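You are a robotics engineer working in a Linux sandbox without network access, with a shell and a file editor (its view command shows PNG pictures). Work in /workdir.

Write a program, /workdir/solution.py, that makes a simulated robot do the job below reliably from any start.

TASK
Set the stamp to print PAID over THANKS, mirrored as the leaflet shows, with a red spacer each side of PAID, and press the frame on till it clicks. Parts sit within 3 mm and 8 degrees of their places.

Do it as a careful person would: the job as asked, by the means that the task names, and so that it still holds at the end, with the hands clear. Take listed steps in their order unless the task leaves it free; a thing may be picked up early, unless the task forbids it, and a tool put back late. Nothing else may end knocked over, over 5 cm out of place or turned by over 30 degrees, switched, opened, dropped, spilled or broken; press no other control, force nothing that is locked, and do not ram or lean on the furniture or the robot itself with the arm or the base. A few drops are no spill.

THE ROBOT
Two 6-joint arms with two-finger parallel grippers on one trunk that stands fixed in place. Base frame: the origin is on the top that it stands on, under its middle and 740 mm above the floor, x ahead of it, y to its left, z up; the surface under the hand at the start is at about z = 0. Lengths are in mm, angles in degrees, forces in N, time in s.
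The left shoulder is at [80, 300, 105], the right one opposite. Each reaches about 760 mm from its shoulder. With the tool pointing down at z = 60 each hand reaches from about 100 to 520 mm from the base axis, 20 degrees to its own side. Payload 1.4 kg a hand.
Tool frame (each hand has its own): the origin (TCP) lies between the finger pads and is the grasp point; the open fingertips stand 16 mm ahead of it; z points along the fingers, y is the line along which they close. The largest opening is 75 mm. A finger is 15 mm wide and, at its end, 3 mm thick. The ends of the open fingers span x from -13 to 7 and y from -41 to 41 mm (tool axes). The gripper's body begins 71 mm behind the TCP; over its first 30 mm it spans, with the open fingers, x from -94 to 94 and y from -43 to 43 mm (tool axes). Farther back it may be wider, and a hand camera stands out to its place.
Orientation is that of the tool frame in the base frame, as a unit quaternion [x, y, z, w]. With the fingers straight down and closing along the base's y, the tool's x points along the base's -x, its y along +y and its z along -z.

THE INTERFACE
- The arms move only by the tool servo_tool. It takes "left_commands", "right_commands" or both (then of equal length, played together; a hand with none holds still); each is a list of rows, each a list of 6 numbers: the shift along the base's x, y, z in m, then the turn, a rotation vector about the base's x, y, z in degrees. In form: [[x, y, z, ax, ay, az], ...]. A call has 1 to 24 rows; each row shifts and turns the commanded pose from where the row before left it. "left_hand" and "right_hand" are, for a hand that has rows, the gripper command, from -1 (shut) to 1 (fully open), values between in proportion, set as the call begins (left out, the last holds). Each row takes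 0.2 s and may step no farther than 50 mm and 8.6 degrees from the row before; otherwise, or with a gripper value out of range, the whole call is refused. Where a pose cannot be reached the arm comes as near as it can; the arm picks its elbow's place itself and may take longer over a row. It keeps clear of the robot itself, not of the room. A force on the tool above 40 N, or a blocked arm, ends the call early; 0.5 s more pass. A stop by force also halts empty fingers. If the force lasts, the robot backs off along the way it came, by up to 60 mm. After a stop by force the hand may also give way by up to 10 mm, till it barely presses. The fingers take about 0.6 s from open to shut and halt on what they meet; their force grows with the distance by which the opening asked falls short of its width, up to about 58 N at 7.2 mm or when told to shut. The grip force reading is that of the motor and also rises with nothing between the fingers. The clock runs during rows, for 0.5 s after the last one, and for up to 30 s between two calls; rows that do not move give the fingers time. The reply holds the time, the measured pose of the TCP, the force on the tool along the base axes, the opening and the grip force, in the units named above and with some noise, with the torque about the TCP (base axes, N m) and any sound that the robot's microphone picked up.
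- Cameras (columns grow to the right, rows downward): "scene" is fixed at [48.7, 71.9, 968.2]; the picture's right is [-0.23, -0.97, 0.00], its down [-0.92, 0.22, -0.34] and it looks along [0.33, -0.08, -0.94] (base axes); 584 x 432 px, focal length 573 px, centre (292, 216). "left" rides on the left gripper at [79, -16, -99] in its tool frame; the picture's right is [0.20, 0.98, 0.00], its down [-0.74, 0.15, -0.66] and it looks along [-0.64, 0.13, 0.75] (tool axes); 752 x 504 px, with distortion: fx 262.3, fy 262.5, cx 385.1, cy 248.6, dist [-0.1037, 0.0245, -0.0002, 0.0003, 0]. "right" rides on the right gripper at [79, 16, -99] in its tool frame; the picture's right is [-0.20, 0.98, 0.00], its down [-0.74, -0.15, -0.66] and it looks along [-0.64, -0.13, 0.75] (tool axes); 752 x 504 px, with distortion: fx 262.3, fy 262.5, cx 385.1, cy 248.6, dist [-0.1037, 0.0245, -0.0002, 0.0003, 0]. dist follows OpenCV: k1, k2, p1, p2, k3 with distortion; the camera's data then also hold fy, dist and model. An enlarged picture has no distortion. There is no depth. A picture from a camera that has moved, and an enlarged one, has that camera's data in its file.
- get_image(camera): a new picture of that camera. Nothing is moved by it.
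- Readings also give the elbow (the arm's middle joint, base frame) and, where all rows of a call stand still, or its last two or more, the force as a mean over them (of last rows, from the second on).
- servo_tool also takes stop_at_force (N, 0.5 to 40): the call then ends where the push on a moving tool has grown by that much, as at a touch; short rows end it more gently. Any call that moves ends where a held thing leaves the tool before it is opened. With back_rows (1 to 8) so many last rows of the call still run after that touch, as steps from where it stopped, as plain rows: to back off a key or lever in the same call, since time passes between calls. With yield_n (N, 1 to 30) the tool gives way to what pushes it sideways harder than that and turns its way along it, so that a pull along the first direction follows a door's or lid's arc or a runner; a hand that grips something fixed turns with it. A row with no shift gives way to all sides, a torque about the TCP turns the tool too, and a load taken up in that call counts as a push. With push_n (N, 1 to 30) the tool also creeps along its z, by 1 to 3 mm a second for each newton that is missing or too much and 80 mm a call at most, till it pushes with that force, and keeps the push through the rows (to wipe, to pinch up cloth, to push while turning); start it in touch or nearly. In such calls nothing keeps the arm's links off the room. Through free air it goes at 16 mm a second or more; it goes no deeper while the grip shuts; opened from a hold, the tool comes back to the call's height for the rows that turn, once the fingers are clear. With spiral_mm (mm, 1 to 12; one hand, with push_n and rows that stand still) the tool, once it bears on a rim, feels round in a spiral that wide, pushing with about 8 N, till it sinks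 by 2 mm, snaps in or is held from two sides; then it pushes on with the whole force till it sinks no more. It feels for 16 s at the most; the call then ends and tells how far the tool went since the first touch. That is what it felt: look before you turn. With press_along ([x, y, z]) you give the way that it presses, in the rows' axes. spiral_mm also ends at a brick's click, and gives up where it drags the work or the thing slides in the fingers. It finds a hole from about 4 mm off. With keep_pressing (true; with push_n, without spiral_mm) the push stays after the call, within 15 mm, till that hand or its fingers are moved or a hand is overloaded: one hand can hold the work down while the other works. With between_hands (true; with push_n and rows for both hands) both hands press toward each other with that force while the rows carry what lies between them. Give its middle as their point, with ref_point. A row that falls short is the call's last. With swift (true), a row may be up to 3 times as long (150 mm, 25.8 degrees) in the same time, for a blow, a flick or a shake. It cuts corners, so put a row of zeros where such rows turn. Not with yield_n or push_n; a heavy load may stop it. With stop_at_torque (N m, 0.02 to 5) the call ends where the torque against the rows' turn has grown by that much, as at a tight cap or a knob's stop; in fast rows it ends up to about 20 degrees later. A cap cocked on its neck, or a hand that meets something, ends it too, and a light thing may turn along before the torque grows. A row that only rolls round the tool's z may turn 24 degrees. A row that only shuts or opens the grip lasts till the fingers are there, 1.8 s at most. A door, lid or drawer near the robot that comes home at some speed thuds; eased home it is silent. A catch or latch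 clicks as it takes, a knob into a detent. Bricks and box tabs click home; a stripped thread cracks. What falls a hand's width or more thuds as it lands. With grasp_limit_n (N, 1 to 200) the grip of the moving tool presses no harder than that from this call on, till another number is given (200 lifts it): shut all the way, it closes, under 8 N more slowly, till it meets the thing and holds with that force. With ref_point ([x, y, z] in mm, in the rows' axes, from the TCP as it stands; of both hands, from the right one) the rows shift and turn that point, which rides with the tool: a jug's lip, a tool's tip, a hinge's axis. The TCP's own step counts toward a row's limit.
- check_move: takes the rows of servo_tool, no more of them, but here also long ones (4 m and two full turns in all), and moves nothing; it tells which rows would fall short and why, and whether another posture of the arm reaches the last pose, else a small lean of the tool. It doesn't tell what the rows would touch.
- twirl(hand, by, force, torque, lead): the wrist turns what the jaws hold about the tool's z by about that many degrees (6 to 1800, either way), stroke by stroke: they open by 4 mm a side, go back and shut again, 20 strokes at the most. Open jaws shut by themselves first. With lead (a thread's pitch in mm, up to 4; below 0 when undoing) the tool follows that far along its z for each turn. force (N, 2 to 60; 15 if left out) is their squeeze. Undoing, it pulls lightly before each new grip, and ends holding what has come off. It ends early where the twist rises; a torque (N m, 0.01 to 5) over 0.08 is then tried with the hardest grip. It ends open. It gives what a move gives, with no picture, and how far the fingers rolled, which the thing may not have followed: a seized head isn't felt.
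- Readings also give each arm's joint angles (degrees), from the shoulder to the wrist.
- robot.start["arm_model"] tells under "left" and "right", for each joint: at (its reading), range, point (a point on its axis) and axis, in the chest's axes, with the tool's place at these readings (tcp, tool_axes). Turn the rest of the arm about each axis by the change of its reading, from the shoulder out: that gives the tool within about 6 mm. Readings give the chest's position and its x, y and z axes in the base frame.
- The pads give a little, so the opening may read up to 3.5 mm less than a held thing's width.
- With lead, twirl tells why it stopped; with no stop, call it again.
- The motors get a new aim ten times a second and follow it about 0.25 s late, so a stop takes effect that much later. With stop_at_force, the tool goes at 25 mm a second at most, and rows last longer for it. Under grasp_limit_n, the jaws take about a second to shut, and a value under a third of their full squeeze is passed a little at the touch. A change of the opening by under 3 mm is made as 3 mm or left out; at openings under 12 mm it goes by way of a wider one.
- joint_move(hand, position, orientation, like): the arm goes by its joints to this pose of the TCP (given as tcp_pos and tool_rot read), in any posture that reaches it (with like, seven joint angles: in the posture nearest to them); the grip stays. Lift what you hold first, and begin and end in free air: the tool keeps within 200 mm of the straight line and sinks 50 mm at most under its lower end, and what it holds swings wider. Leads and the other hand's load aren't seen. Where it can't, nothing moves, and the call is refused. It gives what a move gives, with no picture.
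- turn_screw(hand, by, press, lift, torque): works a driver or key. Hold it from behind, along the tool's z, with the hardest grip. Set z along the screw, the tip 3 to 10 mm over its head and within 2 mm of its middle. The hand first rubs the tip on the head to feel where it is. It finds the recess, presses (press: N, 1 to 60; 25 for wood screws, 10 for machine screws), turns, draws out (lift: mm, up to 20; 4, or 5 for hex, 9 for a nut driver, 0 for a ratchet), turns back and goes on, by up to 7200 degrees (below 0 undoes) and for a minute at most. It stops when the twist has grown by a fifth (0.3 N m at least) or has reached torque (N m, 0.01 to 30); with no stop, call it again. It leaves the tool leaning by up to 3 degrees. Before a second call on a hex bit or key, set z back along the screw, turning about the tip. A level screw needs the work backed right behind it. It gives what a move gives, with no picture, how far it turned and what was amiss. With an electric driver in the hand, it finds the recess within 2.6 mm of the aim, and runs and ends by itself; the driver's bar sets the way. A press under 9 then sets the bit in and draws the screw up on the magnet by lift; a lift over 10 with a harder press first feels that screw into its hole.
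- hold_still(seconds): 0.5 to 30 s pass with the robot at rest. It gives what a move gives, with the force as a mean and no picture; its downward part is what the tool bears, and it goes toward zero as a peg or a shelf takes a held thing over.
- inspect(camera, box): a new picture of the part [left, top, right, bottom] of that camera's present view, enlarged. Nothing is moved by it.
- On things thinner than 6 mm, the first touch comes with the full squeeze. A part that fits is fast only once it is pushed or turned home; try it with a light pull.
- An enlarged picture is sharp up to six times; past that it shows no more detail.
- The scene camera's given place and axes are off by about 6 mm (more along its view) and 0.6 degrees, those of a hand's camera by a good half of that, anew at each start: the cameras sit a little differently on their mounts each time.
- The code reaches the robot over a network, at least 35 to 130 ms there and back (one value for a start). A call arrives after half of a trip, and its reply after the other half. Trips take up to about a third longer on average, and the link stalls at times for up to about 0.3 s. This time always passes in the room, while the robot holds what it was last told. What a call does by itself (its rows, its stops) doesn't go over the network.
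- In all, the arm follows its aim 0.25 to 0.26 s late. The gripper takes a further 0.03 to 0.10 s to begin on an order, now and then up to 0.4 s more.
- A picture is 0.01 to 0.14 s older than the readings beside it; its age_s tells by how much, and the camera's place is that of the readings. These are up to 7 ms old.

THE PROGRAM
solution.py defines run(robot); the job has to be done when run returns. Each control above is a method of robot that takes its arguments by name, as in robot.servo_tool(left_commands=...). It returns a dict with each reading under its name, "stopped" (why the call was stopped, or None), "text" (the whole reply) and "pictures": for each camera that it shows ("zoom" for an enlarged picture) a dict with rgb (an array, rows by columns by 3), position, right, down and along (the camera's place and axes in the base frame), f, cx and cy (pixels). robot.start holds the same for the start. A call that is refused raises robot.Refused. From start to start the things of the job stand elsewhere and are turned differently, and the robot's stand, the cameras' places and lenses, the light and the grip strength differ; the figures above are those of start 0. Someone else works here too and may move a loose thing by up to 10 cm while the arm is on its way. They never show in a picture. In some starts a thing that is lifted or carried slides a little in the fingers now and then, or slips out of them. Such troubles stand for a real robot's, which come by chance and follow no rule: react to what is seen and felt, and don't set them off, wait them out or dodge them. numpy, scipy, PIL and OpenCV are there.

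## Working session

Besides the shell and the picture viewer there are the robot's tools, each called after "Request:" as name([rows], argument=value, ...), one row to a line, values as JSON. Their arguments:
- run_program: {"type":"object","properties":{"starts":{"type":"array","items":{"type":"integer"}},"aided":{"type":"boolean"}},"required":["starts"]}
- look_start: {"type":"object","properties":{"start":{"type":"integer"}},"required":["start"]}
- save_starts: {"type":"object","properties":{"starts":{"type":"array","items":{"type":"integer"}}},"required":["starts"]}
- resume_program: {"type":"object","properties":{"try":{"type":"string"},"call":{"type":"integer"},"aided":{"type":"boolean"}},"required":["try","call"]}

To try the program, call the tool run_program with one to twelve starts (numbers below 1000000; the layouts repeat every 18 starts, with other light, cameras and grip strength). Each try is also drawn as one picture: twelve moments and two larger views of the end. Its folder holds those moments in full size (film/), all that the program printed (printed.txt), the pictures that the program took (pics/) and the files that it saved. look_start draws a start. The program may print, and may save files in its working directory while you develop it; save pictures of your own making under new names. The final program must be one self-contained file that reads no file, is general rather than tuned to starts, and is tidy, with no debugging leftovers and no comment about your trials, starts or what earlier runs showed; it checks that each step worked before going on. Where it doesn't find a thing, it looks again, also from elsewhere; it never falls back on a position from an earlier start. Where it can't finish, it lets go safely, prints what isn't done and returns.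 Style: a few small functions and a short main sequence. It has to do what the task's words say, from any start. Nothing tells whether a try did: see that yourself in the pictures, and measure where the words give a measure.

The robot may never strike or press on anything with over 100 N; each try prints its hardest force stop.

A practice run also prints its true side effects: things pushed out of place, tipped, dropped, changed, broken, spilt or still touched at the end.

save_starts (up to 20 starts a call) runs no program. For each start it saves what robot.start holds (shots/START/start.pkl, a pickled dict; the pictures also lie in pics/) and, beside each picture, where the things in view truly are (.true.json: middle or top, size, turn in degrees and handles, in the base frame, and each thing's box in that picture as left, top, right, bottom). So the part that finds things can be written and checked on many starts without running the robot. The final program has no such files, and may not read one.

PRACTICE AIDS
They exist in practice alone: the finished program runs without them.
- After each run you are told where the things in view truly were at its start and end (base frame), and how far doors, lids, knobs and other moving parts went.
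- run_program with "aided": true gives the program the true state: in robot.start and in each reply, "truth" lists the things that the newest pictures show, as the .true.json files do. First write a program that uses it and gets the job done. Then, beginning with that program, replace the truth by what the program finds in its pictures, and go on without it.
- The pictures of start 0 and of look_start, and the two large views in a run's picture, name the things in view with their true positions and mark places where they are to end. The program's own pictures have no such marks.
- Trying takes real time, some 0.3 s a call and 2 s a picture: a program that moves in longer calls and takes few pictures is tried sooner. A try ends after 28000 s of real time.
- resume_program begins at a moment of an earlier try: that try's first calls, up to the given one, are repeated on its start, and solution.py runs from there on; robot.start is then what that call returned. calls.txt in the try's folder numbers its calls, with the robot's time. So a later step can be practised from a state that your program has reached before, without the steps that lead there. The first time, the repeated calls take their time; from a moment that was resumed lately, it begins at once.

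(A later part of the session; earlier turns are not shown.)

```bash
cd /workdir; cat src/d_arm.py src/e_ground.py
```

```text
# ---------------------------------------------------------------- the arms

DOWN = turn(y=180)
TIP = np.array([3.3, 0, 15.5])  # where a thing's middle line meets the fingers' ends


@lru_cache(maxsize=None)
def hand_boxes(gap):
    """Slices of the fingers, the gripper's body and the camera."""
    fingers = [box((z - 22, 8), (s * gap / 2, s * (gap / 2 + np.interp(z, (-50, -14, 12), (25, 7.5, 4)))), (z - 4, z + 4))
               for z in range(12, -70, -8) for s in (-1, 1)]
    return np.array(fingers + [box((-94, 20), (-45, 45), (-170, -68)), box((60, 102), (-32, 32), (-125, -85))])


@lru_cache(maxsize=None)
def hand_points(gap):
    return np.vstack([lattice_points(corners, 9) for corners in hand_boxes(gap)])


def row(A, B):
    return [*(B[:3, 3] - A[:3, 3]) / 1000, *rotvec(B[:3, :3] @ A[:3, :3].T)]


def rows(poses):
    return np.array([row(A, B) for A, B in zip(poses, poses[1:])])


class Chain:
    """An arm's joints."""

    def __init__(self, start, name):
        model, chest = start["arm_model"][name], pose(start["chest position"], np.transpose(start["chest axes"]))
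        self.used = np.any(model["axis"], 1)
        self.axes = unit(np.array(model["axis"])[self.used] @ chest[:3, :3].T)
        self.points = apply(chest, model["point"])[self.used]
        self.home, self.limits = np.array(model["at"])[self.used], np.array(model["range"])[self.used]
        self.limits[2, 0] = 35  # a straighter elbow makes the hand unsteady
        self.tool = chest @ pose(model["tcp"], rot(*rotvec(np.transpose(model["tool_axes"]))))

    def forward(self, q):
        """The tool's pose and its Jacobian."""
        T, axes, points = np.eye(4), [], []
        for axis, point, angle in zip(self.axes, self.points, q - self.home):
            axes.append(T[:3, :3] @ axis)
            points.append(apply(T, point))
            R = rot(*axis * angle)
            T = T @ pose(point - R @ point, R)
        T = T @ self.tool
        return T, np.c_[np.radians(np.cross(axes, T[:3, 3] - points)), axes].T

    def bearing(self, T):
        return heading(apply(T, (-44, 0, -165)) - self.points[0])

    def solve(self, T):
        """The joint angles for a pose and the least margin to their limits."""
        bearing, sense = self.bearing(T), self.axes[0, 2]
        q = np.array([sense * bearing, 15, 90, 70, 90, -sense * ((heading(T[:3, 1]) - bearing + 90) % 360 - 180)])
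        for _ in range(15):
            reached, J = self.forward(q)
            error = np.multiply(row(reached, T), [1000, 1000, 1000, 1, 1, 1])
            if abs(error).max() < .02:
                return q, min((q - self.limits[:, 0]).min(), (self.limits[:, 1] - q).min())
            step = np.linalg.solve(J.T @ J + 1e-3 * np.eye(6), J.T @ error)
            q = q + step * min(1, 25 / abs(step).max())
        return q, -99


class Arm:
    """An arm with its gripper and camera. Its poses are the readings, levelled by what the camera has seen."""

    def __init__(self, robot, name):
        self.robot, self.name, self.chain = robot, name, Chain(robot.start, name)
        self.foot, self.inward = self.chain.points[0] * [1, 1, 0], -np.sign(self.chain.points[0, 1])
        self.load = None  # what it holds, posed in the tool's axes
        self.read(robot.start)
        self.given_camera = inv(self.reading) @ camera_pose(robot.start["pictures"][name])
        self.camera, self.tilts = self.given_camera, []  # tilts: (place, what the readings lack there)
        self.wide = View(robot.start["pictures"][name], self.camera)

    def read(self, reply):
        position, quaternion = reply[f"{self.name}_tcp_pos"], reply[f"{self.name}_tool_rot"]
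        self.reading = pose(position, Rotation.from_quat(quaternion).as_matrix())
        self.joints = np.array(reply[f"{self.name}_joint angles"])[self.chain.used]
        self.gap, self.force = reply[f"{self.name}_finger_gap"], np.array(reply[f"{self.name}_ft_force"])
        if self.load and self.gap < self.load.width - 6:
            name, self.load = self.load.name, None
            raise Slip(f"the {name} is not in the fingers")
        return reply

    def levelling(self, T):
        swing = rot(z=self.chain.bearing(T))
        _, tilt = min(self.tilts, key=lambda entry: apart(entry[0], T[:3, 3]), default=(None, np.eye(3)))
        return swing @ tilt @ swing.T

    def as_read(self, T):
        return pose(T[:3, 3], self.levelling(T).T @ T[:3, :3])

    @property
    def pose(self):
        return pose(self.reading[:3, 3], self.levelling(self.reading) @ self.reading[:3, :3])

    def level(self, thing):
        """Learn the hand's true tilt here from a thing that rests on the table, and set its pose right."""
        before, here, swing = self.pose, self.reading[:3, 3], rot(z=self.chain.bearing(self.reading))
        up = thing.T[:3, abs(thing.T[2, :3]).argmax()]
        tilt = swing.T @ aligning(up * np.sign(up[2]), Z) @ self.levelling(self.reading) @ swing
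        self.tilts = [entry for entry in self.tilts if apart(entry[0], here) > 60] + [(here, tilt)]
        thing.T = self.pose @ inv(before) @ thing.T

    def carried(self):
        return Thing(self.load.name, self.pose @ self.load.T)

    def points(self, T):
        """Points of the hand and its load at this pose."""
        return apply(T, np.vstack([hand_points(round(self.gap))] + ([self.load.points] if self.load else [])))

    def play(self, steps, gap=None, **options):
        if gap is not None:
            options[f"{self.name}_hand"] = float(np.clip(gap / 37.5 - 1, -1, 1))
        for i in range(0, len(steps), 24):
            options[f"{self.name}_commands"] = np.array(steps[i:i + 24], float).tolist()
            reply = self.read(self.robot.servo_tool(**options))
            if reply["stopped"]:
                break
        return reply

    def grip(self, gap, **options):
        return self.play([[0] * 6] * 5, gap, **options)

    def move(self, T, step=20, **options):
        """In a straight line."""
        whole = np.array(row(self.reading, self.as_read(T)))
        n = int(max(norm(whole[:3]) * 1000 / step, norm(whole[3:]) / 6)) + 1
        return self.play([whole / n] * n, **options)

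    def ease(self, *poses):
        """The least margin to the joints' limits at these poses."""
        return min(self.chain.solve(self.as_read(T))[1] for T in poses)

    def reaches(self, *poses):
        return self.ease(*poses) > 2

    def path(self, *poses):
        """Poses, a row apart, on the way by the joints from where the arm stands through these."""
        corners, way = [self.joints] + [self.chain.solve(self.as_read(T))[0] for T in poses], []
        for a, b in zip(corners, corners[1:]):
            for n in range(int(abs(b - a).max() / 6) + 1, 200):
                leg = [self.chain.forward(q)[0] for q in np.linspace(a, b, n + 1)]
                if (norm(rows(leg).reshape(n, 2, 3), axis=2) < (.035, 8)).all():
                    break
            way += leg[bool(way):]
        return way

    def allows(self, *poses):
        """Whether the robot can go through these poses and keep clear of itself."""
        way = self.path(*poses)
        way = [way[i] for i in np.unique(np.linspace(0, len(way) - 1, 25).round().astype(int))]
        return "fall short" not in self.robot.check_move(**{f"{self.name}_commands": rows(way).tolist()})["text"]

    def polar(self, radius, bearing, height, lean=0, roll=0):
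        """A pose about the arm's foot. The bearing counts toward the other arm, the lean is outward."""
        return (pose(self.foot) @ turn(z=bearing * self.inward) @ pose((radius, 0, height)) @ turn(y=-lean)
                @ turn(z=roll) @ DOWN)

    def hub(self, T, farthest):
        """A pose from which to travel, high over this one or nearer to the arm's foot."""
        radius, bearing = self.place_of(T[:3, 3])
        roll = (heading(T[:3, 1]) - heading(T[:3, 3] - self.foot) + 90) % 360 - 180
        return self.polar(np.clip(radius, 150, farthest), bearing, 135, 0, np.clip(roll, -90, 90) * (farthest > 200))

    def place_of(self, point):
        """The radius and bearing of a point."""
        return norm((point - self.foot)[:2]), heading(point - self.foot) * self.inward

    def look(self, point=None, radius=0, hiding=False):
        """The whole picture, or an enlarged one that shows this far around a point."""
        if point is None:
            picture = self.robot.get_image(camera=self.name)["pictures"][self.name]
        else:
            point = apply(inv(self.pose), point)
            half = np.clip(radius * self.wide.scale(point), 42, 250) * np.array([1.49, 1])
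            middle = np.clip(self.wide.pixels(point), half, self.wide.size - half)
            corners = np.r_[middle - half, middle + half].round().astype(int).tolist()
            picture = self.robot.inspect(camera=self.name, box=corners)["pictures"]["zoom"]
        self.reading = camera_pose(picture) @ inv(self.given_camera)
        return self.view(picture, hiding)

    def view(self, picture, hiding=False):
        screens = [(self.pose, hand_boxes(round(self.gap + 2 * bool(self.load)))[:-1])]
        if self.load and hiding:
            screens.append((self.pose @ self.load.T, self.load.shape.boxes))
        return View(picture, self.pose @ self.camera, screens)

    def calibrate(self, views):
        """Place the camera by the fingertips, which are dark in all of these like views."""
        view = View(views[0].picture, self.given_camera)
        light, ticks, sides, wanted = np.exp(np.max([v.image[..., 0] for v in views], 0)), np.arange(-12, 12, .1), [], []
        for side in (-1, 1):
            tip = np.array([6.5, side * (self.gap / 2 + 1.6), 15])
            uv = view.pixels(tip) + np.stack(np.meshgrid(ticks, ticks), -1) * view.scale(tip)
            shade = view.sample(uv, light)
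            dark = (shade < (np.percentile(shade, 3) + np.median(shade)) / 2).astype("u1")
            _, labels, stats, _ = cv2.connectedComponentsWithStats(dark)
            finger = 1 + stats[1:, cv2.CC_STAT_AREA].argmax()
            end = slice(stats[finger, cv2.CC_STAT_TOP], stats[finger, cv2.CC_STAT_TOP] + 12)
            ray = view.rays(uv[end][labels[end] == finger].mean(0))
            sides.append(np.eye(3) - np.outer(ray, ray))
            wanted.append(sides[-1] @ tip)
        self.camera = pose(np.linalg.solve(sum(sides), sum(wanted)), self.given_camera[:3, :3])
        self.wide = View(self.wide.picture, self.camera)


# ---------------------------------------------------------------- the table from above

CELL = 2
TABLE = np.stack(np.meshgrid(np.arange(-250, 750, CELL), np.arange(-550, 550, CELL), [10], indexing="ij"), -1)[:, :, 0]


def disc(radius):
    return cv2.getStructuringElement(cv2.MORPH_ELLIPSE, (int(radius / CELL) * 2 + 1,) * 2)


def morph(mask, operation, radius):
    return cv2.morphologyEx(mask.astype("u1"), operation, disc(radius)) > 0


def room(mask):
    """How far each cell is from the mask's edge."""
    return CELL * np.minimum(cv2.distanceTransform(mask.astype("u1"), cv2.DIST_L2, 5), 999)


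def patches(mask):
    """The connected parts of a mask, each as a mask."""
    count, labels = cv2.connectedComponents(mask.astype("u1"))
    return (labels == i for i in range(1, count))


def cells(points):
    index = np.rint((points[..., :2] - TABLE[0, 0, :2]) / CELL).astype(int)
    return tuple(np.moveaxis(np.clip(index, 0, np.subtract(TABLE.shape[:2], 1)), -1, 0))


class Overhead:
    """A view laid flat on the table, sorted by colour into ground (table or board) and things."""

    def __init__(self, view):
        rays = unit(TABLE - view.eye)
        self.eye, self.steep = view.eye, -rays[..., 2]
        seen = (self.steep > .48) & (rays @ view.T[:3, 2] > .45)
        seen[seen] = view.shows(TABLE[seen])
        self.seen = morph(seen, cv2.MORPH_ERODE, 4)
        _, pink, warmth = cv2.split(view.sample(view.pixels(TABLE)))
        tint = pink / 3 - .12 * warmth
        values = np.sort(tint[self.seen])
        third = len(values) // 3
        self.tint = tint - values[third // 2 + (values[third:] - values[:-third]).argmin()]
        self.blue = self.seen & (warmth < np.percentile(warmth[self.seen & (self.tint < .02)], 20) - .5)
        self.other = morph(self.seen & (self.tint > .04) & ~self.blue, cv2.MORPH_CLOSE, 2)
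        self.ground = self.seen & ~self.other & ~self.blue
        inner = morph(self.ground, cv2.MORPH_ERODE, 4)
        warmest, coldest = (s * cv2.dilate(np.where(inner, s * warmth, -9), disc(6)) for s in (1, -1))
        self.step = warmest - coldest > .3  # the board's edges

    def spots(self):
        """Patches of the size of a part: the likely kind and the middle of each, the nearest first."""
        large = morph(self.other, cv2.MORPH_OPEN, 17)
        small = morph(self.other & ~morph(large, cv2.MORPH_DILATE, 4), cv2.MORPH_OPEN, 4)
        frames = morph(morph(self.blue, cv2.MORPH_CLOSE, 14), cv2.MORPH_OPEN, 14)
        spots = []
        for kind, mask, least, most, height, rim in ((UNREAD, small, 130, 1500, 16, 6), (MOUNT, large, 4000, 16000, 32, 12),
                                                     (FRAME, frames, 4000, 9000, 10, 12)):
            for patch in patches(mask):
                middle, around = TABLE[patch].mean(0), morph(patch, cv2.MORPH_DILATE, rim) & ~patch
                if least < patch.sum() * CELL ** 2 < most and self.ground[around].mean() > .5 and self.steep[cells(middle)] > .6:
                    red = kind == UNREAD and np.median(self.tint[patch]) > .17
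                    spots.append((SPACER if red else kind, at_height(self.eye, middle, height)))
        return sorted(spots, key=lambda spot: norm(spot[1] - self.eye))


def at_height(eye, point, height):
    return eye + (point - eye) * (eye[2] - height) / (eye[2] - point[2])


class Bench:
    """What the hands have seen of the table."""

    def __init__(self):
        self.things, self.steep = [], np.zeros(TABLE.shape[:2])
        self.ground, self.step = self.steep > 0, self.steep > 0

    def named(self, *names):
        return [thing for thing in self.things if thing.name in names]

    def known(self, kind, point):
        """The thing that a spot is taken to be."""
        kinds = (kind,) if kind in (MOUNT, FRAME, SPACER) else (*GLYPHS, UNREAD)
        near = [t for t in self.named(*kinds) if apart(t.place, point) < 14 + t.shape.radius * .7]
        return min(near, key=lambda thing: apart(thing.place, point), default=None)

    def examine(self, arm, kind, point):
        """Enlarge a spot and note what it is."""
        name, T = identify(arm.look(point, SHAPES[kind].radius + 18), kind, point)
        old, new = self.known(kind, point), Thing(name, T)
        if name is None and (old or kind in (MOUNT, FRAME)):
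            return None
        stale = [old] + self.named(*{name} & {MOUNT, FRAME}) + [t for t in self.named(None) if apart(t.place, point) < 25]
        self.things = [thing for thing in self.things if thing not in stale] + [new]
        return new if name else None

    def scan(self, arm, near=None):
        """Bring up to date what the hand's camera shows. Gives the thing nearest to the point, looked at closely."""
        view = arm.look(hiding=True)
        spots = sorted(Overhead(view).spots(), key=lambda spot: 0 if near is None else apart(spot[1], near))
        first = self.examine(arm, *spots[0]) if spots else None
        if first:
            arm.level(first)
        flat = Overhead(arm.view(view.picture, hiding=True))
        better = flat.seen & (flat.steep > np.minimum(self.steep, .8))
        self.steep[better], self.ground[better], self.step[better] = flat.steep[better], flat.ground[better], flat.step[better]
        bare, found = room(flat.ground & (flat.steep > .6)) > 20, [first]
        for kind, point in flat.spots():
            thing = self.known(kind, point)
            if thing is None or thing not in found and thing.name == UNREAD and thing.upright:
                thing = self.examine(arm, kind, point)
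            elif thing not in found and kind not in (MOUNT, FRAME) and flat.steep[cells(point)] > .75:
                thing.T[:3, 3] = at_height(flat.eye, point, thing.place[2])
            found.append(thing)
        self.things = [t for t in self.things if t in found or t.name == MOUNT or not bare[cells(t.place)]]
        return first

    def solid(self):
        """Where large things stand, or nothing has been seen."""
        return morph(~self.ground, cv2.MORPH_OPEN, 42)

    def heights(self, margin, without=None):
        """How high things may stand in each cell. The leaflet ahead leans back."""
        heights = np.where(TABLE[..., 0] > 300, 2 * room(morph(self.solid(), cv2.MORPH_DILATE, margin)), 0).astype("f4")
        for thing in self.things:
            if thing is not without:
                outline = cv2.convexHull(np.stack(cells(thing.points)[::-1], 1).astype("i4"))
                top = 53 if thing.name == MOUNT else np.ptp(thing.points[:, 2]) + 10
                layer = cv2.dilate(cv2.fillConvexPoly(0 * heights, outline, float(top)), disc(margin))
                heights = np.maximum(heights, layer)
        return heights


def trunk_room(points):
    """How far the points stay from the robot's trunk, which has a wide foot and leans back."""
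    x, y, z = points.T
    return (np.hypot(x + .3 * np.maximum(z - 80, 0), y) - np.interp(z, (35, 50, 80), (50, 38, 30))).min()


def headroom(heights, points):
    """How far the points stay above the things."""
    below = heights[cells(points)]
    return np.where(below > 0, points[:, 2] - below, 99).min()


def clearance(heights, points):
    return min(headroom(heights, points), trunk_room(points))
```

```bash
cd /workdir; cat src/f_plan.py src/g_act.py
```

```text
# ---------------------------------------------------------------- choosing grips and places

LEANS = (0, -12, 12, -24, 24, -36, 36)  # above 0 the fingers' heel comes down, below 0 the camera
SIDES = (X, -X, Y, -Y)
HOVER = 45


def grips(thing):
    """Tool poses that take the thing across two faces, the most upright first."""
    for lean, axis, sense in product(LEANS, (1,) if thing.name == FRAME else (1, 0, 2), (1, -1)):
        across = sense * thing.T[:3, axis]
        if abs(across[2]) < .5:
            standing = thing.name != FRAME and abs(thing.T[2, 2]) > .7
            tips = (13 if standing else 2 if thing.name == FRAME else 4) + 7 * np.sin(np.radians(abs(lean)))
            along = unit(np.cross(across, -Z))
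            yield (pose([*thing.place[:2], thing.foot + tips], np.c_[along, across, np.cross(along, across)])
                   @ pose((standing * np.clip(lean / 6, -4, 0), 0, 0)) @ turn(y=lean) @ pose(-TIP))


def in_hand(thing, grip):
    return Thing(thing.name, inv(grip) @ thing.T)


def fits(arm, grip, gap, heights, foot=0):
    """Whether the open hand has room at this pose, and reaches it from above."""
    points = apply(raised(grip, -foot), hand_points(gap))
    return headroom(heights, points) > 2 and trunk_room(points) > 3 and arm.reaches(grip, raised(grip, 38))


def seating(bench, left, load, slot):
    """The likeness of a held thing with which the hand can set it in the slot, the camera over the filled side."""
    for T in load.likenesses():
        tool = slot @ inv(T)
        if (T[1, 1] > .9 and T[2, 2] < -.88 and left.reaches(tool, raised(tool, HOVER))
                and route(bench, left, raised(tool, HOVER), pose(unit(left.foot - slot[:3, 3]) * 10) @ tool)):
            return T


def rest_lean(load, up):
    """The lean at which a held thing, let go, comes to rest with this side up."""
    for T in load.likenesses():
        x, y, z = T[:3, :3] @ up
        lean = np.degrees(np.arctan2(x, -z))
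        if abs(y) < .3 and abs(lean) < 61:
            return np.clip(lean, -40, 40), T


def useful(left, thing, slot, heights):
    """Whether the left hand could take it from here and seat it, or else stand it up."""
    for grip in grips(thing):
        load = in_hand(thing, grip)
        if (load.T[1, 1] > .9 and load.T[2, 2] < -.99 if thing.upright else rest_lean(load, Z)):
            if fits(left, grip, round(load.width + 12), heights) and left.ease(grip) > 10:
                return True
    return False


def staging(bench, arm, left, load, ups, slot, without=None):
    """Tool poses for setting a held thing down on clear, even ground where it is of use to the left hand."""
    heights = bench.heights(16, without)
    free = room(~bench.step & ~bench.solid() & (heights == 0))
    spots = [p for p in TABLE[::10, ::10].reshape(-1, 3) if p[0] > 130 and free[cells(p)] > 22
             and 190 < left.place_of(p)[0] < 410 and 170 < arm.place_of(p)[0] < 430 and left.place_of(p)[1] > -15]
    spots.sort(key=lambda p: -min(free[cells(p)], 50) + .1 * max(left.place_of(p)[0], arm.place_of(p)[0]))
    for lean, T in filter(None, (rest_lean(load, up) for up in ups)):
        for spot, roll in product(spots[:40:2], (0, 30, -30, 60, -60, 90, -90)):
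            tool = pose(spot) @ turn(z=heading(spot - arm.foot) + roll) @ DOWN @ turn(y=lean) @ pose(-T[:3, 3])
            up = (tool @ T)[:3, abs((tool @ T)[2, :3]).argmax()]
            rest = Thing(load.name, pose(spot, aligning(up * np.sign(up[2]), Z) @ (tool @ T)[:3, :3]))
            tool, rest.T = raised(tool, -rest.foot), raised(rest.T, -rest.foot)
            if (free[cells(rest.points)].min() > 8 and fits(arm, tool, round(load.width + 12), heights)
                    and any(useful(left, Thing(load.name, like), slot, heights) for like in rest.likenesses())):
                yield tool, rest


def choose_grip(bench, arm, left, thing, slot):
    """A grip that brings the thing a step on: into its slot, upright to the left hand, or at least nearer."""
    heights = bench.heights(3, thing)
    options = [g for g in grips(thing) if fits(arm, g, round(in_hand(thing, g).width + 12), heights, thing.foot)]
    options.sort(key=lambda g: -min(arm.ease(g, raised(g, 38)), 7) - min(trunk_room(apply(g, hand_points(28))), 25) / 3)
    allowed = lru_cache(lambda i: route(bench, arm, raised(options[i], 38), options[i]))
    tests = [lambda load: arm is left and load.name != UNREAD and seating(bench, left, load, slot) is not None] + [
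        lambda load, ups=ups: any(staging(bench, arm, left, load, ups, slot, thing)) for ups in ([Z], SIDES)]
    for test, i in product(tests, range(len(options))):
        if test(in_hand(thing, options[i])) and allowed(i):
            return options[i]
    raise OutOfReach(f"the {arm.name} hand has no grip on the {thing.name}")


def route(bench, arm, goal, *onward):
    """A short way to a pose that keeps well clear of the things and that the robot allows, or None."""
    heights, ends, tight = bench.heights(15), (arm.pose, goal), []
    spare = [clearance(heights, arm.points(T)) - 2 for T in ends]
    first, last = ([[], [arm.hub(T, 290)], [arm.hub(T, 150)]] for T in ends)
    for via in sorted((a + b for a, b in product(first, last)), key=len):
        way = arm.path(*via, goal)
        lack = max(min(35, *(s + .4 * apart(T[:3, 3], end[:3, 3]) for s, end in zip(spare, ends)))
                   - clearance(heights, arm.points(T)) for T in way[1:])
        if lack > 0:
            tight.append((lack, via, way))
        elif arm.allows(*via, goal, *onward):
            return way
    tight.sort(key=lambda entry: entry[0])
    return next((way for lack, via, way in tight[:2] if lack < 25 and arm.allows(*via, goal, *onward)), None)


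# ---------------------------------------------------------------- moving things

SURVEY = {  # radius, bearing and lean of the poses from which each hand looks the table over
    "left": ((300, 0, 0), (300, 33, 0), (300, 62, 0), (150, 125, 0), (150, 90, 0), (150, 45, 0), (170, 0, 0)),
    "right": ((300, 0, 0), (300, 25, 0), (300, 50, 0), (420, 28, 12), (420, 5, 12), (175, 5, -15), (160, 60, -15), (150, 100, 0)),
}


def travel(bench, arm, *goals, gap=None):
    """Go to the first of these poses that can be reached, and come to rest."""
    way = next(filter(None, (route(bench, arm, goal) for goal in goals if arm.reaches(goal))), None)
    if way is None:
        raise OutOfReach(f"the {arm.name} arm has no way there")
    if arm.play(rows(way + way[-1:] * 3), gap)["stopped"]:
        raise Setback(f"the {arm.name} arm was stopped on its way")


def lift(arm, height, **options):
    while height > 20 and not arm.reaches(raised(arm.pose, height)):
        height -= 5
    arm.move(raised(arm.pose, height), **options)


def park(bench, arm):
    rest = arm.polar(210, -15, 125)
    if apart(arm.pose[:3, 3], rest[:3, 3]) > 30:
        with suppress(Setback):
            travel(bench, arm, rest)


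def calibrate(arm):
    views = []
    for radius, bearing, lean in SURVEY[arm.name][2::-1]:
        arm.play(rows(arm.path(arm.polar(radius, bearing, 110, lean))), 75)
        views.append(arm.look(apply(arm.pose, (6, 0, 15)), 48))
    arm.calibrate(views)


def survey(bench, arm, swing=0):
    for radius, bearing, lean in SURVEY[arm.name]:
        T = arm.polar(radius, bearing + swing, 110, lean)
        if radius <= 300 or headroom(bench.heights(12), arm.points(T)) > 10:
            with suppress(Setback):
                travel(bench, arm, T, gap=75)
                bench.scan(arm)
    park(bench, arm)


def visit(bench, arm, point):
    """Look at a place from close by. Gives the thing that is nearest to it."""
    bearing, heights = heading(point - arm.foot), bench.heights(12)
    views = [pose([*point[:2], 15]) @ turn(z=bearing + roll) @ DOWN @ turn(y=lean) @ pose((-ahead, 0, -95))
             for ahead, lean in ((30, 0), (30, 20), (-25, 0), (-25, -15), (-90, -15), (-160, 0))
             for roll in (0, 45, -45, 90, -90)]
    views = [T for T in views if clearance(heights, arm.points(T)) > 15 and arm.place_of(T[:3, 3])[0] > 140]
    travel(bench, arm, *views, gap=None if arm.load else 75)
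    return bench.scan(arm, point)


def approach(bench, arm, thing):
    """Look closely at a thing, which may have been moved. Gives it as it is now."""
    names = (thing.name, UNREAD) if thing.name != UNREAD else (*GLYPHS, UNREAD)
    seen = visit(bench, arm, thing.place)
    if not (seen and seen.name in names and apart(seen.place, thing.place) < 120) and thing in bench.things:
        seen = bench.examine(arm, thing.name if thing.name in (MOUNT, FRAME, SPACER) else UNREAD, thing.place)
        if seen:
            arm.level(seen)
        elif thing.name != MOUNT:
            thing.name = None
    if not (seen and seen.name in names):
        raise Setback(f"the {names[0]} is not where it was")
    return seen


def check_load(arm):
    """See how the held thing sits in the fingers: it can slide, and turn about the line of the grip."""
    thing = arm.carried()
    slack = np.r_[3, 3, 3, .1 + 6 * abs(arm.load.T[1, :3]).round()]
    seen = follow(arm.look(thing.place, thing.shape.radius + 7), thing, 7, slack)
    debug("load", offset(arm.carried().T, thing.T), seen)
    arm.load.T = inv(arm.pose) @ thing.T
    return seen


def take(bench, arm, thing, grip):
    held = in_hand(thing, grip)
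    travel(bench, arm, raised(grip, 38), gap=held.width + 12)
    height, reach = 38, 24
    for _ in range(8):
        if not follow(arm.look(thing.place, thing.shape.radius + reach + 3), thing, reach):
            raise Setback(f"the {thing.name} is not where it was")
        arm.level(thing)
        grip = thing.T @ inv(held.T)
        if apart(grip[:3, 3], arm.pose[:3, 3]) < 3 or height == 38:
            height = {38: 24, 24: 7, 7: 0}[height]
        arm.move(raised(grip, height), 10)
        if height == 0:
            break
        reach = 5
    else:
        raise Setback(f"the hand did not settle over the {thing.name}")
    if norm(grip[:3, 3] - arm.pose[:3, 3]) > 1.3:
        arm.move(grip)
    arm.grip(0)
    held.T[[0, 2], 3] = apply(inv(arm.pose), thing.place)[[0, 2]]
    arm.load = held
    bench.things.remove(thing)
    lift(arm, 55)
    check_load(arm)


def lower(arm, depth, step=3):
    """Go down till the hand is held up, and ease off. Tells whether it touched."""
    start, lags = arm.pose[2, 3], []
    for i in range(1, int(depth / step) + 1):
        arm.play([[0, 0, -step / 1000, 0, 0, 0]])
        lags.append(arm.pose[2, 3] - (start - i * step))
        if i > 2 and lags[-1] > np.median(lags[1:-1][:4]) + 3:
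            arm.play([[0, 0, .002, 0, 0, 0]])
            return True
    return False


def set_down(bench, arm, left, slot):
    """Set the load down where the left hand can go on with it."""
    def plan():
        for ups in ([Z], SIDES):
            for tool, rest in staging(bench, arm, left, arm.load, ups, slot):
                if route(bench, arm, raised(tool, 38), tool):
                    return tool, rest
        raise Setback(f"no room for the {arm.load.name}")

    visit(bench, arm, plan()[1].place)
    check_load(arm)
    tool, rest = plan()
    travel(bench, arm, raised(tool, 38))
    arm.move(raised(tool, 26))
    lower(arm, 48)
    rest.T[:3, 3] = arm.carried().place
    arm.grip(arm.load.width + 12)
    arm.load = None
    bench.things.append(rest)
    lift(arm, 45)
```

```bash
cd /workdir; cat src/h_stamp.py src/z_main.py exp/logger.py build.py; cat exp/show.py exp/calls.py
```

```text
# ---------------------------------------------------------------- the stamp

ROWS = ((15.5, (SPACER, *"DIAP", SPACER)), (-15.5, "SKNAHT"))  # as seen from above, left to right
DEPTH, FRAME_SLOT = 9.2, pose((0, 0, 4.4))


def slots():
    """Each block's name, its pose in the mount's axes and its play on the open side."""
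    for y, names in ROWS:
        for i, name in enumerate(names):
            yield name, pose((14 * i - 35.9, y, SHAPES[name].size[2] / 2 - DEPTH)), min(5, .9 + 14 * (5 - i))


class Stamp:
    """The mount and the parts in it, which are posed in the mount's axes."""

    def __init__(self, bench, arm):
        self.bench, self.arm, self.parts = bench, arm, []
        self.locate(bench.named(MOUNT)[0].place - arm.foot)

    def locate(self, lengthwise):
        """Find the mount from above. Of its two ends, this one is to be its x."""
        seen = approach(self.bench, self.arm, self.bench.named(MOUNT)[0])
        self.mount = Thing(MOUNT, max(seen.likenesses(), key=lambda T: T[:3, 0] @ lengthwise))

    def sight(self, reach=4):
        """Look at the mount past the fingers and what they hold."""
        view = self.arm.look(self.mount.place, 54 + reach, hiding=True)
        view.screens += [(self.mount.T @ part.T, part.shape.boxes) for part in self.parts]
        tilt = 2 if reach > 4 else .3
        if not follow(view, self.mount, reach, (10, 10, 10, tilt, tilt, 4)):
            raise Setback("the mount is not where it was")
        if reach > 4:
            self.arm.level(self.mount)
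        return self.arm.view(view.picture)

    def holds(self, view, part):
        """How plainly the picture shows the part's top where it belongs."""
        T = self.mount.T @ part.T
        if part.name == SPACER:
            return np.mean(view.sample(view.pixels(apply(T, GRID[10:-10, 16:-8] - 2.5 * Z)))[..., 1] > .6)
        face = view.sample(view.pixels(apply(T, GRID)), ink_map(view, T[:3, 3]))
        return cv2.matchTemplate(face, TEMPLATES[part.name], cv2.TM_CCOEFF_NORMED).max()

    def miss(self, slot):
        """Where the load is, seen from a pose in the mount's axes."""
        return offset(self.mount.T @ slot, self.arm.carried().T)

    def shift(self, by):
        """Move the hand along the mount's axes, and look."""
        self.arm.move(pose(self.mount.T[:3, :3] @ by) @ self.arm.pose, 3)
        return self.sight()

    def hover(self, slot):
        """Bring the load high over its slot, and see just where both are."""
        arm = self.arm
        travel(self.bench, arm, raised(self.mount.T @ slot @ inv(arm.load.T), HOVER))
        check_load(arm)
        self.sight(22)
        arm.move(raised(self.mount.T @ slot @ inv(arm.load.T), 36))
        view = self.sight(6)
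        debug("hover", *[f"{p.name} {self.holds(view, p):.2f}" for p in self.parts])

    def align(self, slot, tolerance):
        """Bring the load to a pose in the mount's axes."""
        arm, gain = self.arm, 1
        for _ in range(7):
            arm.move(nudge(arm.carried().T, gain * offset(arm.carried().T, self.mount.T @ slot)) @ inv(arm.load.T), 8)
            self.sight()
            debug("align", self.miss(slot), arm.force)
            if (abs(self.miss(slot)) < tolerance).all():
                return
            if self.miss(slot)[2] > 7:
                raise Setback(f"the {arm.load.name} is held up above its place")
            gain = .75


def seat(stamp, slot, play):
    """Lower the held block into the channel beside its neighbour, and slide it up against it."""
    arm, beside = stamp.arm, slot @ pose((play, 0, 0))
    stamp.hover(beside)
    along_row = .6 if play < 2 else 2.5
    if play < 2:
        stamp.align(raised(beside, 28), (along_row, 1, 3, 2, 2, 1.5))
    stamp.align(raised(beside, 13), (along_row + .3, .8, 2.5, 2, 2, 1.5))
    tips = apply(slot @ inv(arm.load.T), hand_points(14))[:, 2].min()
    height = np.clip(2 - tips, 1.5, 4)
    stamp.shift((0, 0, height - stamp.miss(slot)[2]))
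    debug("down", stamp.miss(slot), arm.force, tips)
    if stamp.miss(slot)[2] > DEPTH - 1.5:
        raise Setback(f"the {arm.load.name} did not enter the channel")
    for _ in range(4):
        before = stamp.miss(slot)
        stamp.shift((-before[0] - .7 if play > 2 else 0, 0, height - before[2]))
        debug("slide", stamp.miss(slot), arm.force, stamp.mount.place)
        if play < 2 or stamp.miss(slot)[0] < .3 or stamp.miss(slot)[0] > before[0] - .3:
            break
    stamp.parts.append(Thing(arm.load.name, slot))
    arm.grip(22)
    arm.load = None
    lift(arm, 24)
    arm.move(raised(arm.pose, 20), gap=60)
    view = stamp.sight(8)
    debug("end", *[f"{p.name} {stamp.holds(view, p):.2f}" for p in stamp.parts])
    if min(stamp.holds(view, p) for p in stamp.parts) < .4:
        raise Lost("a part is out of its slot")


def cap(stamp):
    """Lower the held frame over the blocks and press it home."""
    arm = stamp.arm
    stamp.hover(FRAME_SLOT)
    for x, y in ((-.6, 0), (-.6, .8), (-.6, -.8), (-1.8, 0), (.6, 0)):
        stamp.align(FRAME_SLOT @ pose((x, y, 20)), (.6, .5, 2, 1.5, 1.5, .6))
        stamp.shift((0, 0, 3 - stamp.miss(FRAME_SLOT)[2]))
        debug("down", stamp.miss(FRAME_SLOT), arm.force)
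        if stamp.miss(FRAME_SLOT)[2] < 7:
            break
    else:
        raise Setback("the frame does not go over the blocks")
    for force in (8, 16, 24, 30):
        reply = arm.play([[0] * 6] * 12, push_n=force)
        debug("press", force, stamp.miss(FRAME_SLOT), arm.force, reply["text"][:300])
        if "click" in reply["text"]:
            break
    arm.grip(75)
    arm.load = None
    lift(arm, 45)
    part = Thing(FRAME, FRAME_SLOT)
    view = stamp.sight(8)
    seen = Thing(FRAME, stamp.mount.T @ part.T)
    debug("end", follow(view, seen, 5), offset(stamp.mount.T @ part.T, seen.T))


# ---------------------------------------------------------------- the job


def look_for(bench, arms, *names):
    """Survey the table anew till such a thing shows."""
    for swing in (0, -10, 10):
        if bench.named(*names):
            return
        bench.things = bench.named(MOUNT)
        park(bench, arms[0])
        for arm in arms[::-1]:
            survey(bench, arm, swing)
        debug("things", *[f"{t.name}{t.place.round().astype(int).tolist()}{'' if t.upright else '*'}" for t in bench.things])
    if not bench.named(*names):
        raise Lost(f"no {names[0]} is in sight")


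def pick_up(bench, arms, name, slot, swap):
    """Take the part, or else a block that has to be stood up to be read."""
    left, right = arms
    look_for(bench, arms, name, *[UNREAD] * (name in GLYPHS))
    thing = min(bench.named(name) or bench.named(UNREAD), key=lambda t: (not t.upright, left.place_of(t.place)[0]))
    arm = left if (left.place_of(thing.place)[0] < max(410, right.place_of(thing.place)[0])) != swap else right
    park(bench, arms[arm is left])
    thing = approach(bench, arm, thing)
    debug("take", arm.name, thing.name, thing.place, round(thing.T[2, 2], 2))
    if thing.name in (name, UNREAD):
        take(bench, arm, thing, choose_grip(bench, arm, left, thing, slot))


def install(bench, arms, stamp, name, slot, finish):
    """Get a part to the left hand, by way of the table if need be, and put it in. Tells whether that worked."""
    left, swap, misses = arms[0], False, 0
    for _ in range(36):
        place, holder = stamp.mount.T @ slot, next((arm for arm in arms if arm.load), None)
        ready = seating(bench, left, left.load, place) if left.load and left.load.name == name and misses < 3 else None
        try:
            if ready is not None:
                left.load.T, misses = ready, misses + 1
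                if misses > 1:
                    stamp.locate(stamp.mount.T[:3, 0])
                finish()
                return True
            if holder:
                set_down(bench, holder, left, place)
                swap, misses = False, 0
            else:
                pick_up(bench, arms, name, place, swap)
        except Setback as setback:
            swap ^= isinstance(setback, OutOfReach)
            for arm in arms:
                if arm.pose[2, 3] < 85:
                    with suppress(Slip):
                        lift(arm, 40)
    return False


def run(robot):
    arms, bench = [Arm(robot, name) for name in ("left", "right")], Bench()
    for arm in arms:
        calibrate(arm)
        park(bench, arm)
    look_for(bench, arms, MOUNT)
    stamp = Stamp(bench, arms[0])
    for name, slot, play in slots():
        if not install(bench, arms, stamp, name, slot, lambda: seat(stamp, slot, play)):
            return
    install(bench, arms, stamp, FRAME, FRAME_SLOT, lambda: cap(stamp))
    park(bench, arms[0])


# ---- development harness
import pickle, traceback, time as _time
np.set_printoptions(suppress=True, precision=2, linewidth=200)
LOG = []; DBG = open('dbg.txt', 'w')
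def tname(t):
    n = t['name']; return SPACER if 'spacer' in n else n[7].upper() if n.startswith('letter') else MOUNT if 'mount' in n else FRAME if 'frame' in n else n
class Spy:
    def __init__(s, r):
        s._r = r; s.start = r.start; s.Refused = r.Refused; s.truth = r.start.get('truth'); s.n = 0; s._log('start', {}, r.start)
    def _log(s, kind, kw, r):
        e = {k: v for k, v in r.items() if k != 'pictures'}; e['kind'] = kind; e['args'] = kw; e['n'] = s.n; s.n += 1
        e['pics'] = {c: {k: v for k, v in p.items() if k != 'rgb'} for c, p in (r.get('pictures') or {}).items()}
        if r.get('truth'): s.truth = r['truth']
        s.last = r; LOG.append(e)
    def __getattr__(s, name):
        f = getattr(s._r, name)
        def g(**kw):
            r = f(**kw); s._log(name, kw, r); return r
        return g
def note(**kw): LOG[-1].setdefault('notes', {}).update(kw)
_look = Arm.look
def _look2(self, *a, **k):
    v = _look(self, *a, **k); v.n = LOG[-1]['n']; note(T=v.T, screens=v.screens, tool=self.pose, arm=self.name); return v
Arm.look = _look2
def debug(*a):
    print(LOG[-1]['n'], *[' '.join('%5.1f' % x for x in b) + ' |' if isinstance(b, np.ndarray) else b for b in a], file=DBG, flush=True)
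def _init(self, m):
    Exception.__init__(self, m); debug('SETBACK', m); SETBACKS.append(m)
    if len(SETBACKS) > 14: raise Lost('too many setbacks')
SETBACKS = []
_choose = choose_grip
def choose_grip(bench, arm, left, thing, slot):
    try: return _choose(bench, arm, left, thing, slot)
    except OutOfReach:
        note(state=dict(things=[(t.name, t.T) for t in bench.things], ground=np.packbits(bench.ground), step=np.packbits(bench.step), thing=bench.things.index(thing), slot=slot, arm=arm.name,
                        arms={a.name: (a.tilts, a.joints, a.reading, a.gap) for a in (arm, left)})); raise
Setback.__init__ = _init
_fit = fit; _last = [None]
def fit(view, shape, T, *a, **k):
    r = _fit(view, shape, T, *a, **k); _last[0] = r; return r
def _note(view, name, val):
    d = LOG[view.n].setdefault('notes', {}); d['fit%s%d' % (name, len(d))] = val
_follow = follow
def follow(view, thing, *a, **k):
    r = _follow(view, thing, *a, **k); _note(view, thing.name, _last[0])
    if not r: debug('follow failed', thing.name, view.n, round(_last[0][1], 2))
    return r
_identify = identify
def identify(view, kind, point):
    name, T = _identify(view, kind, point); _note(view, name or kind, (T, _fit(view, SHAPES[name], T, (.15,))[1] if name else 0)); LOG[view.n]['notes']['spot'] = (kind, point); return name, T
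_run = run
def run(robot):
    spy = Spy(robot); t0 = _time.process_time()
    try: _run(spy)
    except Exception as e: traceback.print_exc(file=DBG); DBG.flush(); print(repr(e))
    finally:
        pickle.dump(LOG, open('log.pkl', 'wb')); print('calls', spy.n, 'cpu', round(_time.process_time() - t0))
import sys,glob
parts=sorted(glob.glob('/workdir/src/[a-y]_*.py'))
args=sys.argv[1:]
if args==['final']: parts+=['/workdir/src/z_main.py']
elif not args: parts+=['/workdir/src/z_main.py','/workdir/exp/logger.py']
else: parts+=['/workdir/exp/'+a for a in args]+['/workdir/exp/logger.py']
s=''.join(open(p).read() for p in parts); compile(s,'solution.py','exec'); open('/workdir/solution.py','w').write(s); print(len(s.splitlines()),'lines')
# show.py run n1 n2 ... : pictures with noted fits
from dev import *
run=sys.argv[1]; L=load(run); a=sys.argv[2:]; s=.5; c=4
ns=[]
for x in a:
    if x.startswith('s='): s=float(x[2:])
    elif x.startswith('c='): c=int(x[2:])
    elif '-' in x: lo,hi=map(int,x.split('-')); ns+=[e['n'] for e in L[lo:hi+1] if 'T' in e.get('notes',{})]
    else: ns.append(max(e['n'] for e in L[:int(x)+1] if e['pics']))
ims=[]
for n in ns:
    e=L[n]; v=mkview(run,e); im=np.ascontiguousarray(v.rgb[...,::-1]); txt=str(n)
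    for k,val in e['notes'].items():
        if k.startswith('fit'): im=draw(v,k[3:].rstrip('0123456789'),val[0],im); txt+=f' {k[3:9]} {val[1]:.2f}'
    cv2.putText(im,txt,(5,28),0,.9,(0,255,255),2); ims.append(im)
sheet(ims,min(c,len(ims)),s=s)
# calls.py run lo-hi [thing]
from dev import *
L=load(sys.argv[1]); lo,hi=map(int,sys.argv[2].split('-')); who=sys.argv[3:] 
for e in L[lo:hi+1]:
    a=e['args']
    if e['kind']=='servo_tool':
        h='left' if 'left_commands' in a else 'right'
        c=np.array(a[h+'_commands']); print(e['n'],h[0],len(c),(c.sum(0)*[1000,1000,1000,1,1,1]).round(1),'' if a.get(h+'_hand') is None else 'g%.0f'%((a[h+'_hand']+1)*37.5),e[h+'_tcp_pos'],e[h+'_finger_gap'],e[h+'_ft_force'],e['stopped'] or '',[l for l in e['text'].splitlines() if 'sound' in l or 'hear' in l or 'click' in l or 'thud' in l] or '')
    elif e['kind']=='check_move': print(e['n'],'check',e['text'][:150])
    elif e['pics'] and who and e.get('truth'): print('   ',e['n'],[(tname(t),t['centre'],t['yaw'],t.get('tilt')) for t in e['truth'] if tname(t) in who])
```

```bash
cd /workdir; cat exp/dev.py | head -60; ls runs/017_start9; cat runs/017_start9/dbg.txt | cut -c1-170 | tail -130
```

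```text
import pickle,glob,time,sys,json
import numpy as np
np.set_printoptions(suppress=True,precision=2,linewidth=220)
for f in sorted(glob.glob('/workdir/src/[a-y]_*.py')): exec(compile(open(f).read(),f,'exec'))
import os
if os.path.exists('/workdir/pics/m.png'): os.remove('/workdir/pics/m.png')
def rundir(run):
    a,_,b=str(run).partition(':'); return glob.glob(f'/workdir/runs/{int(a):03d}_start{b or "*"}')[0]
def load(run):
    L=pickle.load(open(rundir(run)+'/log.pkl','rb'))
    F=sorted([f for f in glob.glob(rundir(run)+'/pics/*.png') if '/000_' not in f],key=lambda f:int(f.split('/')[-1].split('_')[0]))
    for e,f in zip([e for e in L[1:] if e['pics']],F): e['file']=f
    return L
def pic(run,e):
    (c,p),=e['pics'].items(); f=e['file']; return dict(p,rgb=np.ascontiguousarray(cv2.imread(f)[...,::-1]))
def mkview(run,e):
    p=pic(run,e); v=View(p,e['notes']['T'],e['notes']['screens']); v.rgb=p['rgb']; return v
def draw(v,name,T,im=None,k=1,col=(0,255,0)):
    im=cv2.resize(v.rgb[...,::-1],None,fx=k,fy=k,interpolation=cv2.INTER_CUBIC) if im is None else im
    P,D,L,w=(SHAPES[name] if isinstance(name,str) else name).edges(apply(inv(T),v.eye)); P=L[np.arange(len(L)),w.argmax(1)]; P=apply(T,P); P=P[v.shows(P)]
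    for p in (v.pixels(P)+.5)*k-.5: cv2.circle(im,(int(p[0]*16),int(p[1]*16)),16,col,-1,cv2.LINE_AA,4)
    return im
def sheet(ims,c,f='/workdir/pics/m.png',s=1):
    h=max(i.shape[0] for i in ims);w=max(i.shape[1] for i in ims)
    ims=[cv2.copyMakeBorder(i,0,h-i.shape[0],0,w-i.shape[1],0) for i in ims]
    while len(ims)%c: ims.append(ims[0]*0)
    cv2.imwrite(f,cv2.resize(np.vstack([np.hstack(ims[i:i+c]) for i in range(0,len(ims),c)]),None,fx=s,fy=s,interpolation=cv2.INTER_AREA))
def tname(t):
    n=t['name']; return SPACER if 'spacer' in n else n[7].upper() if n.startswith('letter') else MOUNT if 'mount' in n else FRAME if 'frame' in n else None
def rd(e,h): return pose(e[h+'_tcp_pos'],Rotation.from_quat(e[h+'_tool_rot']).as_matrix())
calls.txt
dbg.txt
film
film.png
log.pkl
pics
printed.txt
solution.py
471 load   0.6   0.1  -0.7  -0.1   3.3  -0.0 | True
474 hover spacer 1.00 D 0.94 I 0.95 A 0.89 P 0.88
476 align  -2.0  -1.1   0.5  -0.8  -0.3  -0.3 |  -0.9  -0.1  -0.8 |
478 align  -0.3  -1.5  -0.2  -0.9   0.3  -0.2 |  -1.5   0.1  -0.3 |
480 align   0.5  -1.0   0.0   0.0   0.8  -0.1 |  -0.2   0.5  -1.3 |
482 align   0.4  -0.5   6.9  -1.0   0.2  -0.0 |   0.6  -0.1   5.1 |
484 align   1.5  -1.6   6.3  -1.2   0.1   0.3 |  -1.9   1.2   5.8 |
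486 align   1.7  -1.8   5.6  -1.3  -0.0   0.1 |  -0.1   0.3  10.9 |
488 align   1.8  -2.2   5.1  -1.4  -0.0  -0.3 |  -0.3   0.6  12.8 |
490 align   1.7  -2.8   4.7  -1.0   0.1  -0.3 |   0.5   0.1  14.1 |
492 follow failed mount 492 0.45
492 SETBACK the mount is not where it was
501 load  -0.1  -0.0   0.0  -0.0   0.1   0.0 | True
504 hover spacer 1.00 D 0.98 I 0.96 A 0.92 P 0.02
506 align  -0.9   1.3  -0.1  -0.1   0.1  -0.1 |   0.8  -0.1   1.0 |
508 align  -0.5   1.2  -0.5  -0.6   0.2  -0.1 |  -1.1  -0.1   0.5 |
510 align   0.1   0.9  -0.7  -0.8   0.6   0.0 |  -0.4  -0.1  -1.2 |
512 align   1.2  -1.1   9.3  -0.2   0.0   0.3 |  -0.3   1.4   8.3 |
512 SETBACK the spacer is held up above its place
521 load  -0.0  -0.0   0.0  -0.2   0.0  -0.0 | True
524 hover spacer 1.00 D 0.97 I 0.97 A 0.90 P 0.12
526 align  -0.5   0.7   1.9  -0.1   0.1   0.4 |   1.7   0.5   0.4 |
528 align  -1.1  -1.0   8.4  -0.4  -0.0   0.4 |   0.8   0.5   5.8 |
528 SETBACK the spacer is held up above its place
537 load   0.2   0.0  -0.2  -0.0  -0.2  -0.0 | True
561 take left spacer 245.8 310.1   9.3 | 1.0
574 load   0.7   0.2  -0.2  -0.0  -0.0  -0.0 | True
578 load  -0.0   0.0  -0.0  -0.1   0.4  -0.0 | True
581 hover spacer 1.00 D 0.97 I 0.97 A 0.95 P 0.15
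583 align   0.5  -0.9   2.1  -0.4   0.4   0.1 |   1.6  -1.0   0.9 |
585 align   0.8  -1.3  11.5  -0.2   0.2   0.0 |   0.3   0.1  10.2 |
585 SETBACK the spacer is held up above its place
594 load   0.0  -0.0  -0.0  -0.2  -0.1  -0.0 | True
597 hover spacer 1.00 D 0.96 I 0.98 A 0.93 P 0.10
599 align   1.2   1.9  -0.2  -0.1   0.0   0.6 |  -1.9   1.5  -1.1 |
601 align  -0.1  -0.6   1.4  -0.5  -0.6   0.0 |  -1.1   0.4  -0.1 |
603 align   0.1  -2.7  11.3  -1.1  -0.7   0.3 |   1.1   0.0   8.0 |
603 SETBACK the spacer is held up above its place
612 load   2.0   0.7  -2.7  -0.1   3.5   0.1 | True
615 hover spacer 1.00 D 0.95 I 0.98 A 0.93 P 0.11
617 align  -0.3  -0.7   1.2  -1.2  -0.3   0.4 |  -1.6   0.4  -1.5 |
619 align  -0.1  -1.6   9.0  -0.6  -0.2   0.4 |  -1.4   1.6   4.1 |
619 SETBACK the spacer is held up above its place
628 load   0.6   0.1  -0.8   0.0   0.7  -0.0 | True
652 take left spacer 246.4 309.8   9.5 | 1.0
665 load   0.2   0.1  -0.3   0.0  -0.6   0.0 | True
669 load  -0.2  -0.1   0.3  -0.1   0.0  -0.0 | True
672 hover spacer 1.00 D 0.98 I 0.97 A 0.96 P 0.16
674 align   0.5   0.3   0.1  -0.3   0.2   0.4 |  -0.3   0.5  -0.9 |
676 align   1.3  -0.8  11.8  -0.8  -0.2   0.3 |  -0.1   1.0   8.6 |
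676 SETBACK the spacer is held up above its place
685 load  -0.1  -0.0   0.1  -0.1  -0.3  -0.0 | True
688 hover spacer 1.00 D 0.95 I 0.98 A 0.97 P 0.43
690 align   0.7  -0.3   0.3  -0.1   0.1  -0.0 |  -1.7   1.1  -1.2 |
692 align   1.2  -0.9   1.1  -0.5   0.1  -0.0 |  -0.4   0.1  -1.9 |
694 align   0.7  -0.9   0.2  -0.5   0.2  -0.0 |   0.6   0.3  -0.2 |
696 align   0.7  -0.5  -0.0  -0.2   0.1  -0.2 |  -0.8   0.9   0.2 |
698 align  -0.2  -0.1  -0.2  -0.2   0.3   0.2 |  -0.5   0.9  -0.4 |
700 align  -0.6  -0.2  11.6  -0.4   0.2   0.0 |   0.6   1.7  10.2 |
700 SETBACK the spacer is held up above its place
709 load   0.1   0.0  -0.1  -0.1   0.2   0.0 | True
712 hover spacer 1.00 D 0.96 I 0.97 A 0.95 P 0.44
714 align   0.9   0.3   0.8  -0.3   0.4   0.1 |  -1.7   1.0  -2.5 |
716 align  -0.5   0.2   0.4  -0.4  -0.1  -0.2 |  -0.4   0.1  -0.2 |
718 align   0.1  -2.0  11.6  -0.9  -0.0  -0.2 |   0.3   0.6   9.7 |
718 SETBACK the spacer is held up above its place
726 load   0.3   0.1  -0.4  -0.0   0.1  -0.0 | True
748 take left spacer 249.4 309.1  10.5 | 1.0
761 load   0.5   0.2  -0.8  -0.0   0.1  -0.2 | True
765 load  -0.3  -0.1   0.3  -0.1   0.1   0.0 | True
768 hover spacer 1.00 D 0.97 I 0.96 A 0.95 P 0.51
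770 align   1.6  -0.4   0.9  -0.5   0.3   0.8 |   1.2   0.9   1.0 |
772 align  -0.2  -0.4   0.3  -0.4   0.3   0.5 |  -0.1   0.7   0.1 |
774 align   0.8  -1.5  10.6  -0.6  -0.1  -0.1 |   1.3   1.1   9.5 |
774 SETBACK the spacer is held up above its place
783 load   0.8   0.4  -1.1   0.0   1.3   0.0 | True
786 hover spacer 1.00 D 0.97 I 0.96 A 0.96 P 0.48
788 align  -0.6  -0.1  -0.6  -0.3   0.0  -0.1 |  -2.6   2.0  -0.4 |
790 align  -0.4   0.4   0.1  -0.5  -0.1   0.2 |   0.1   0.6  -0.7 |
792 align  -0.4  -1.0  10.5  -0.8  -0.2   0.0 |  -1.6   0.2   5.6 |
792 SETBACK the spacer is held up above its place
801 load   1.2   0.4  -1.6  -0.1   2.2   0.1 | True
804 hover spacer 1.00 D 0.96 I 0.96 A 0.94 P 0.52
806 align   0.5  -0.7   0.4  -0.8   0.2  -0.0 |  -1.5   0.7  -0.8 |
808 align   0.0  -2.1   9.0  -0.7  -0.3   0.6 |   0.3   0.3   6.2 |
808 SETBACK the spacer is held up above its place
815 load   0.3   0.1  -0.3   0.0  -0.0   0.0 | True
839 take left spacer 247.9 309.6   9.8 | 1.0
852 load   0.7   0.2  -1.1  -0.1  -0.0   0.0 | True
856 load  -0.2  -0.1   0.3  -0.2   0.2   0.1 | True
859 hover spacer 1.00 D 0.97 I 0.97 A 0.96 P 0.76
861 align   0.8   0.1   0.2  -0.3   0.0   0.3 |   0.4  -0.6   0.4 |
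863 align  -0.0   0.1  -0.0  -0.3   0.3   0.3 |   0.2  -0.8   0.9 |
865 align   1.1  -0.7  10.8  -0.2  -0.0   0.3 |   2.3   1.0  10.6 |
865 SETBACK the spacer is held up above its place
874 load   0.6   0.3  -0.7   0.0   0.6  -0.1 | True
877 hover spacer 1.00 D 0.94 I 0.98 A 0.95 P 0.60
879 align  -2.0   0.4   0.0  -0.5  -0.0   0.1 |  -2.7   1.9  -0.7 |
881 align  -1.1  -0.8   0.6  -0.7  -0.0   0.2 |   0.0   0.0  -0.2 |
883 align   0.4  -0.6  -0.3  -0.2  -0.1   0.0 |   0.9  -0.5   0.8 |
885 align   0.1  -0.9  10.2  -1.0  -0.4   0.1 |   1.1  -0.3   7.4 |
885 SETBACK the spacer is held up above its place
894 load   1.5   0.6  -2.0  -0.2   2.9   0.0 | True
897 hover spacer 1.00 D 0.97 I 0.96 A 0.94 P 0.83
899 align   0.4  -0.5   1.7  -0.8   0.1  -0.2 |   0.5   1.3   0.2 |
901 align  -0.6  -0.9   8.8  -0.4   0.3   0.4 |   0.7   1.3   6.7 |
901 SETBACK the spacer is held up above its place
Traceback (most recent call last):
  File "solution.py", line 1276, in run
    try: _run(spy)
         ~~~~^^^^^
  File "solution.py", line 1217, in run
    if not install(bench, arms, stamp, name, slot, lambda: seat(stamp, slot, play)):
           ~~~~~~~^^^^^^^^^^^^^^^^^^^^^^^^^^^^^^^^^^^^^^^^^^^^^^^^^^^^^^^^^^^^^^^^^
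  File "solution.py", line 1193, in install
    finish()
    ~~~~~~^^
  File "solution.py", line 1217, in <lambda>
    if not install(bench, arms, stamp, name, slot, lambda: seat(stamp, slot, play)):
                                                           ~~~~^^^^^^^^^^^^^^^^^^^
  File "solution.py", line 1102, in seat
    stamp.align(raised(beside, 13), (along_row + .3, .8, 2.5, 2, 2, 1.5))
    ~~~~~~~~~~~^^^^^^^^^^^^^^^^^^^^^^^^^^^^^^^^^^^^^^^^^^^^^^^^^^^^^^^^^^
  File "solution.py", line 1091, in align
    raise Setback(f"the {arm.load.name} is held up above its place")
          ~~~~~~~^^^^^^^^^^^^^^^^^^^^^^^^^^^^^^^^^^^^^^^^^^^^^^^^^^^
  File "solution.py", line 1251, in _init
    if len(SETBACKS) > 14: raise Lost('too many setbacks')
                           ^^^^^^^^^^^^^^^^^^^^^^^^^^^^^^^
<run_path>.Lost: too many setbacks
```

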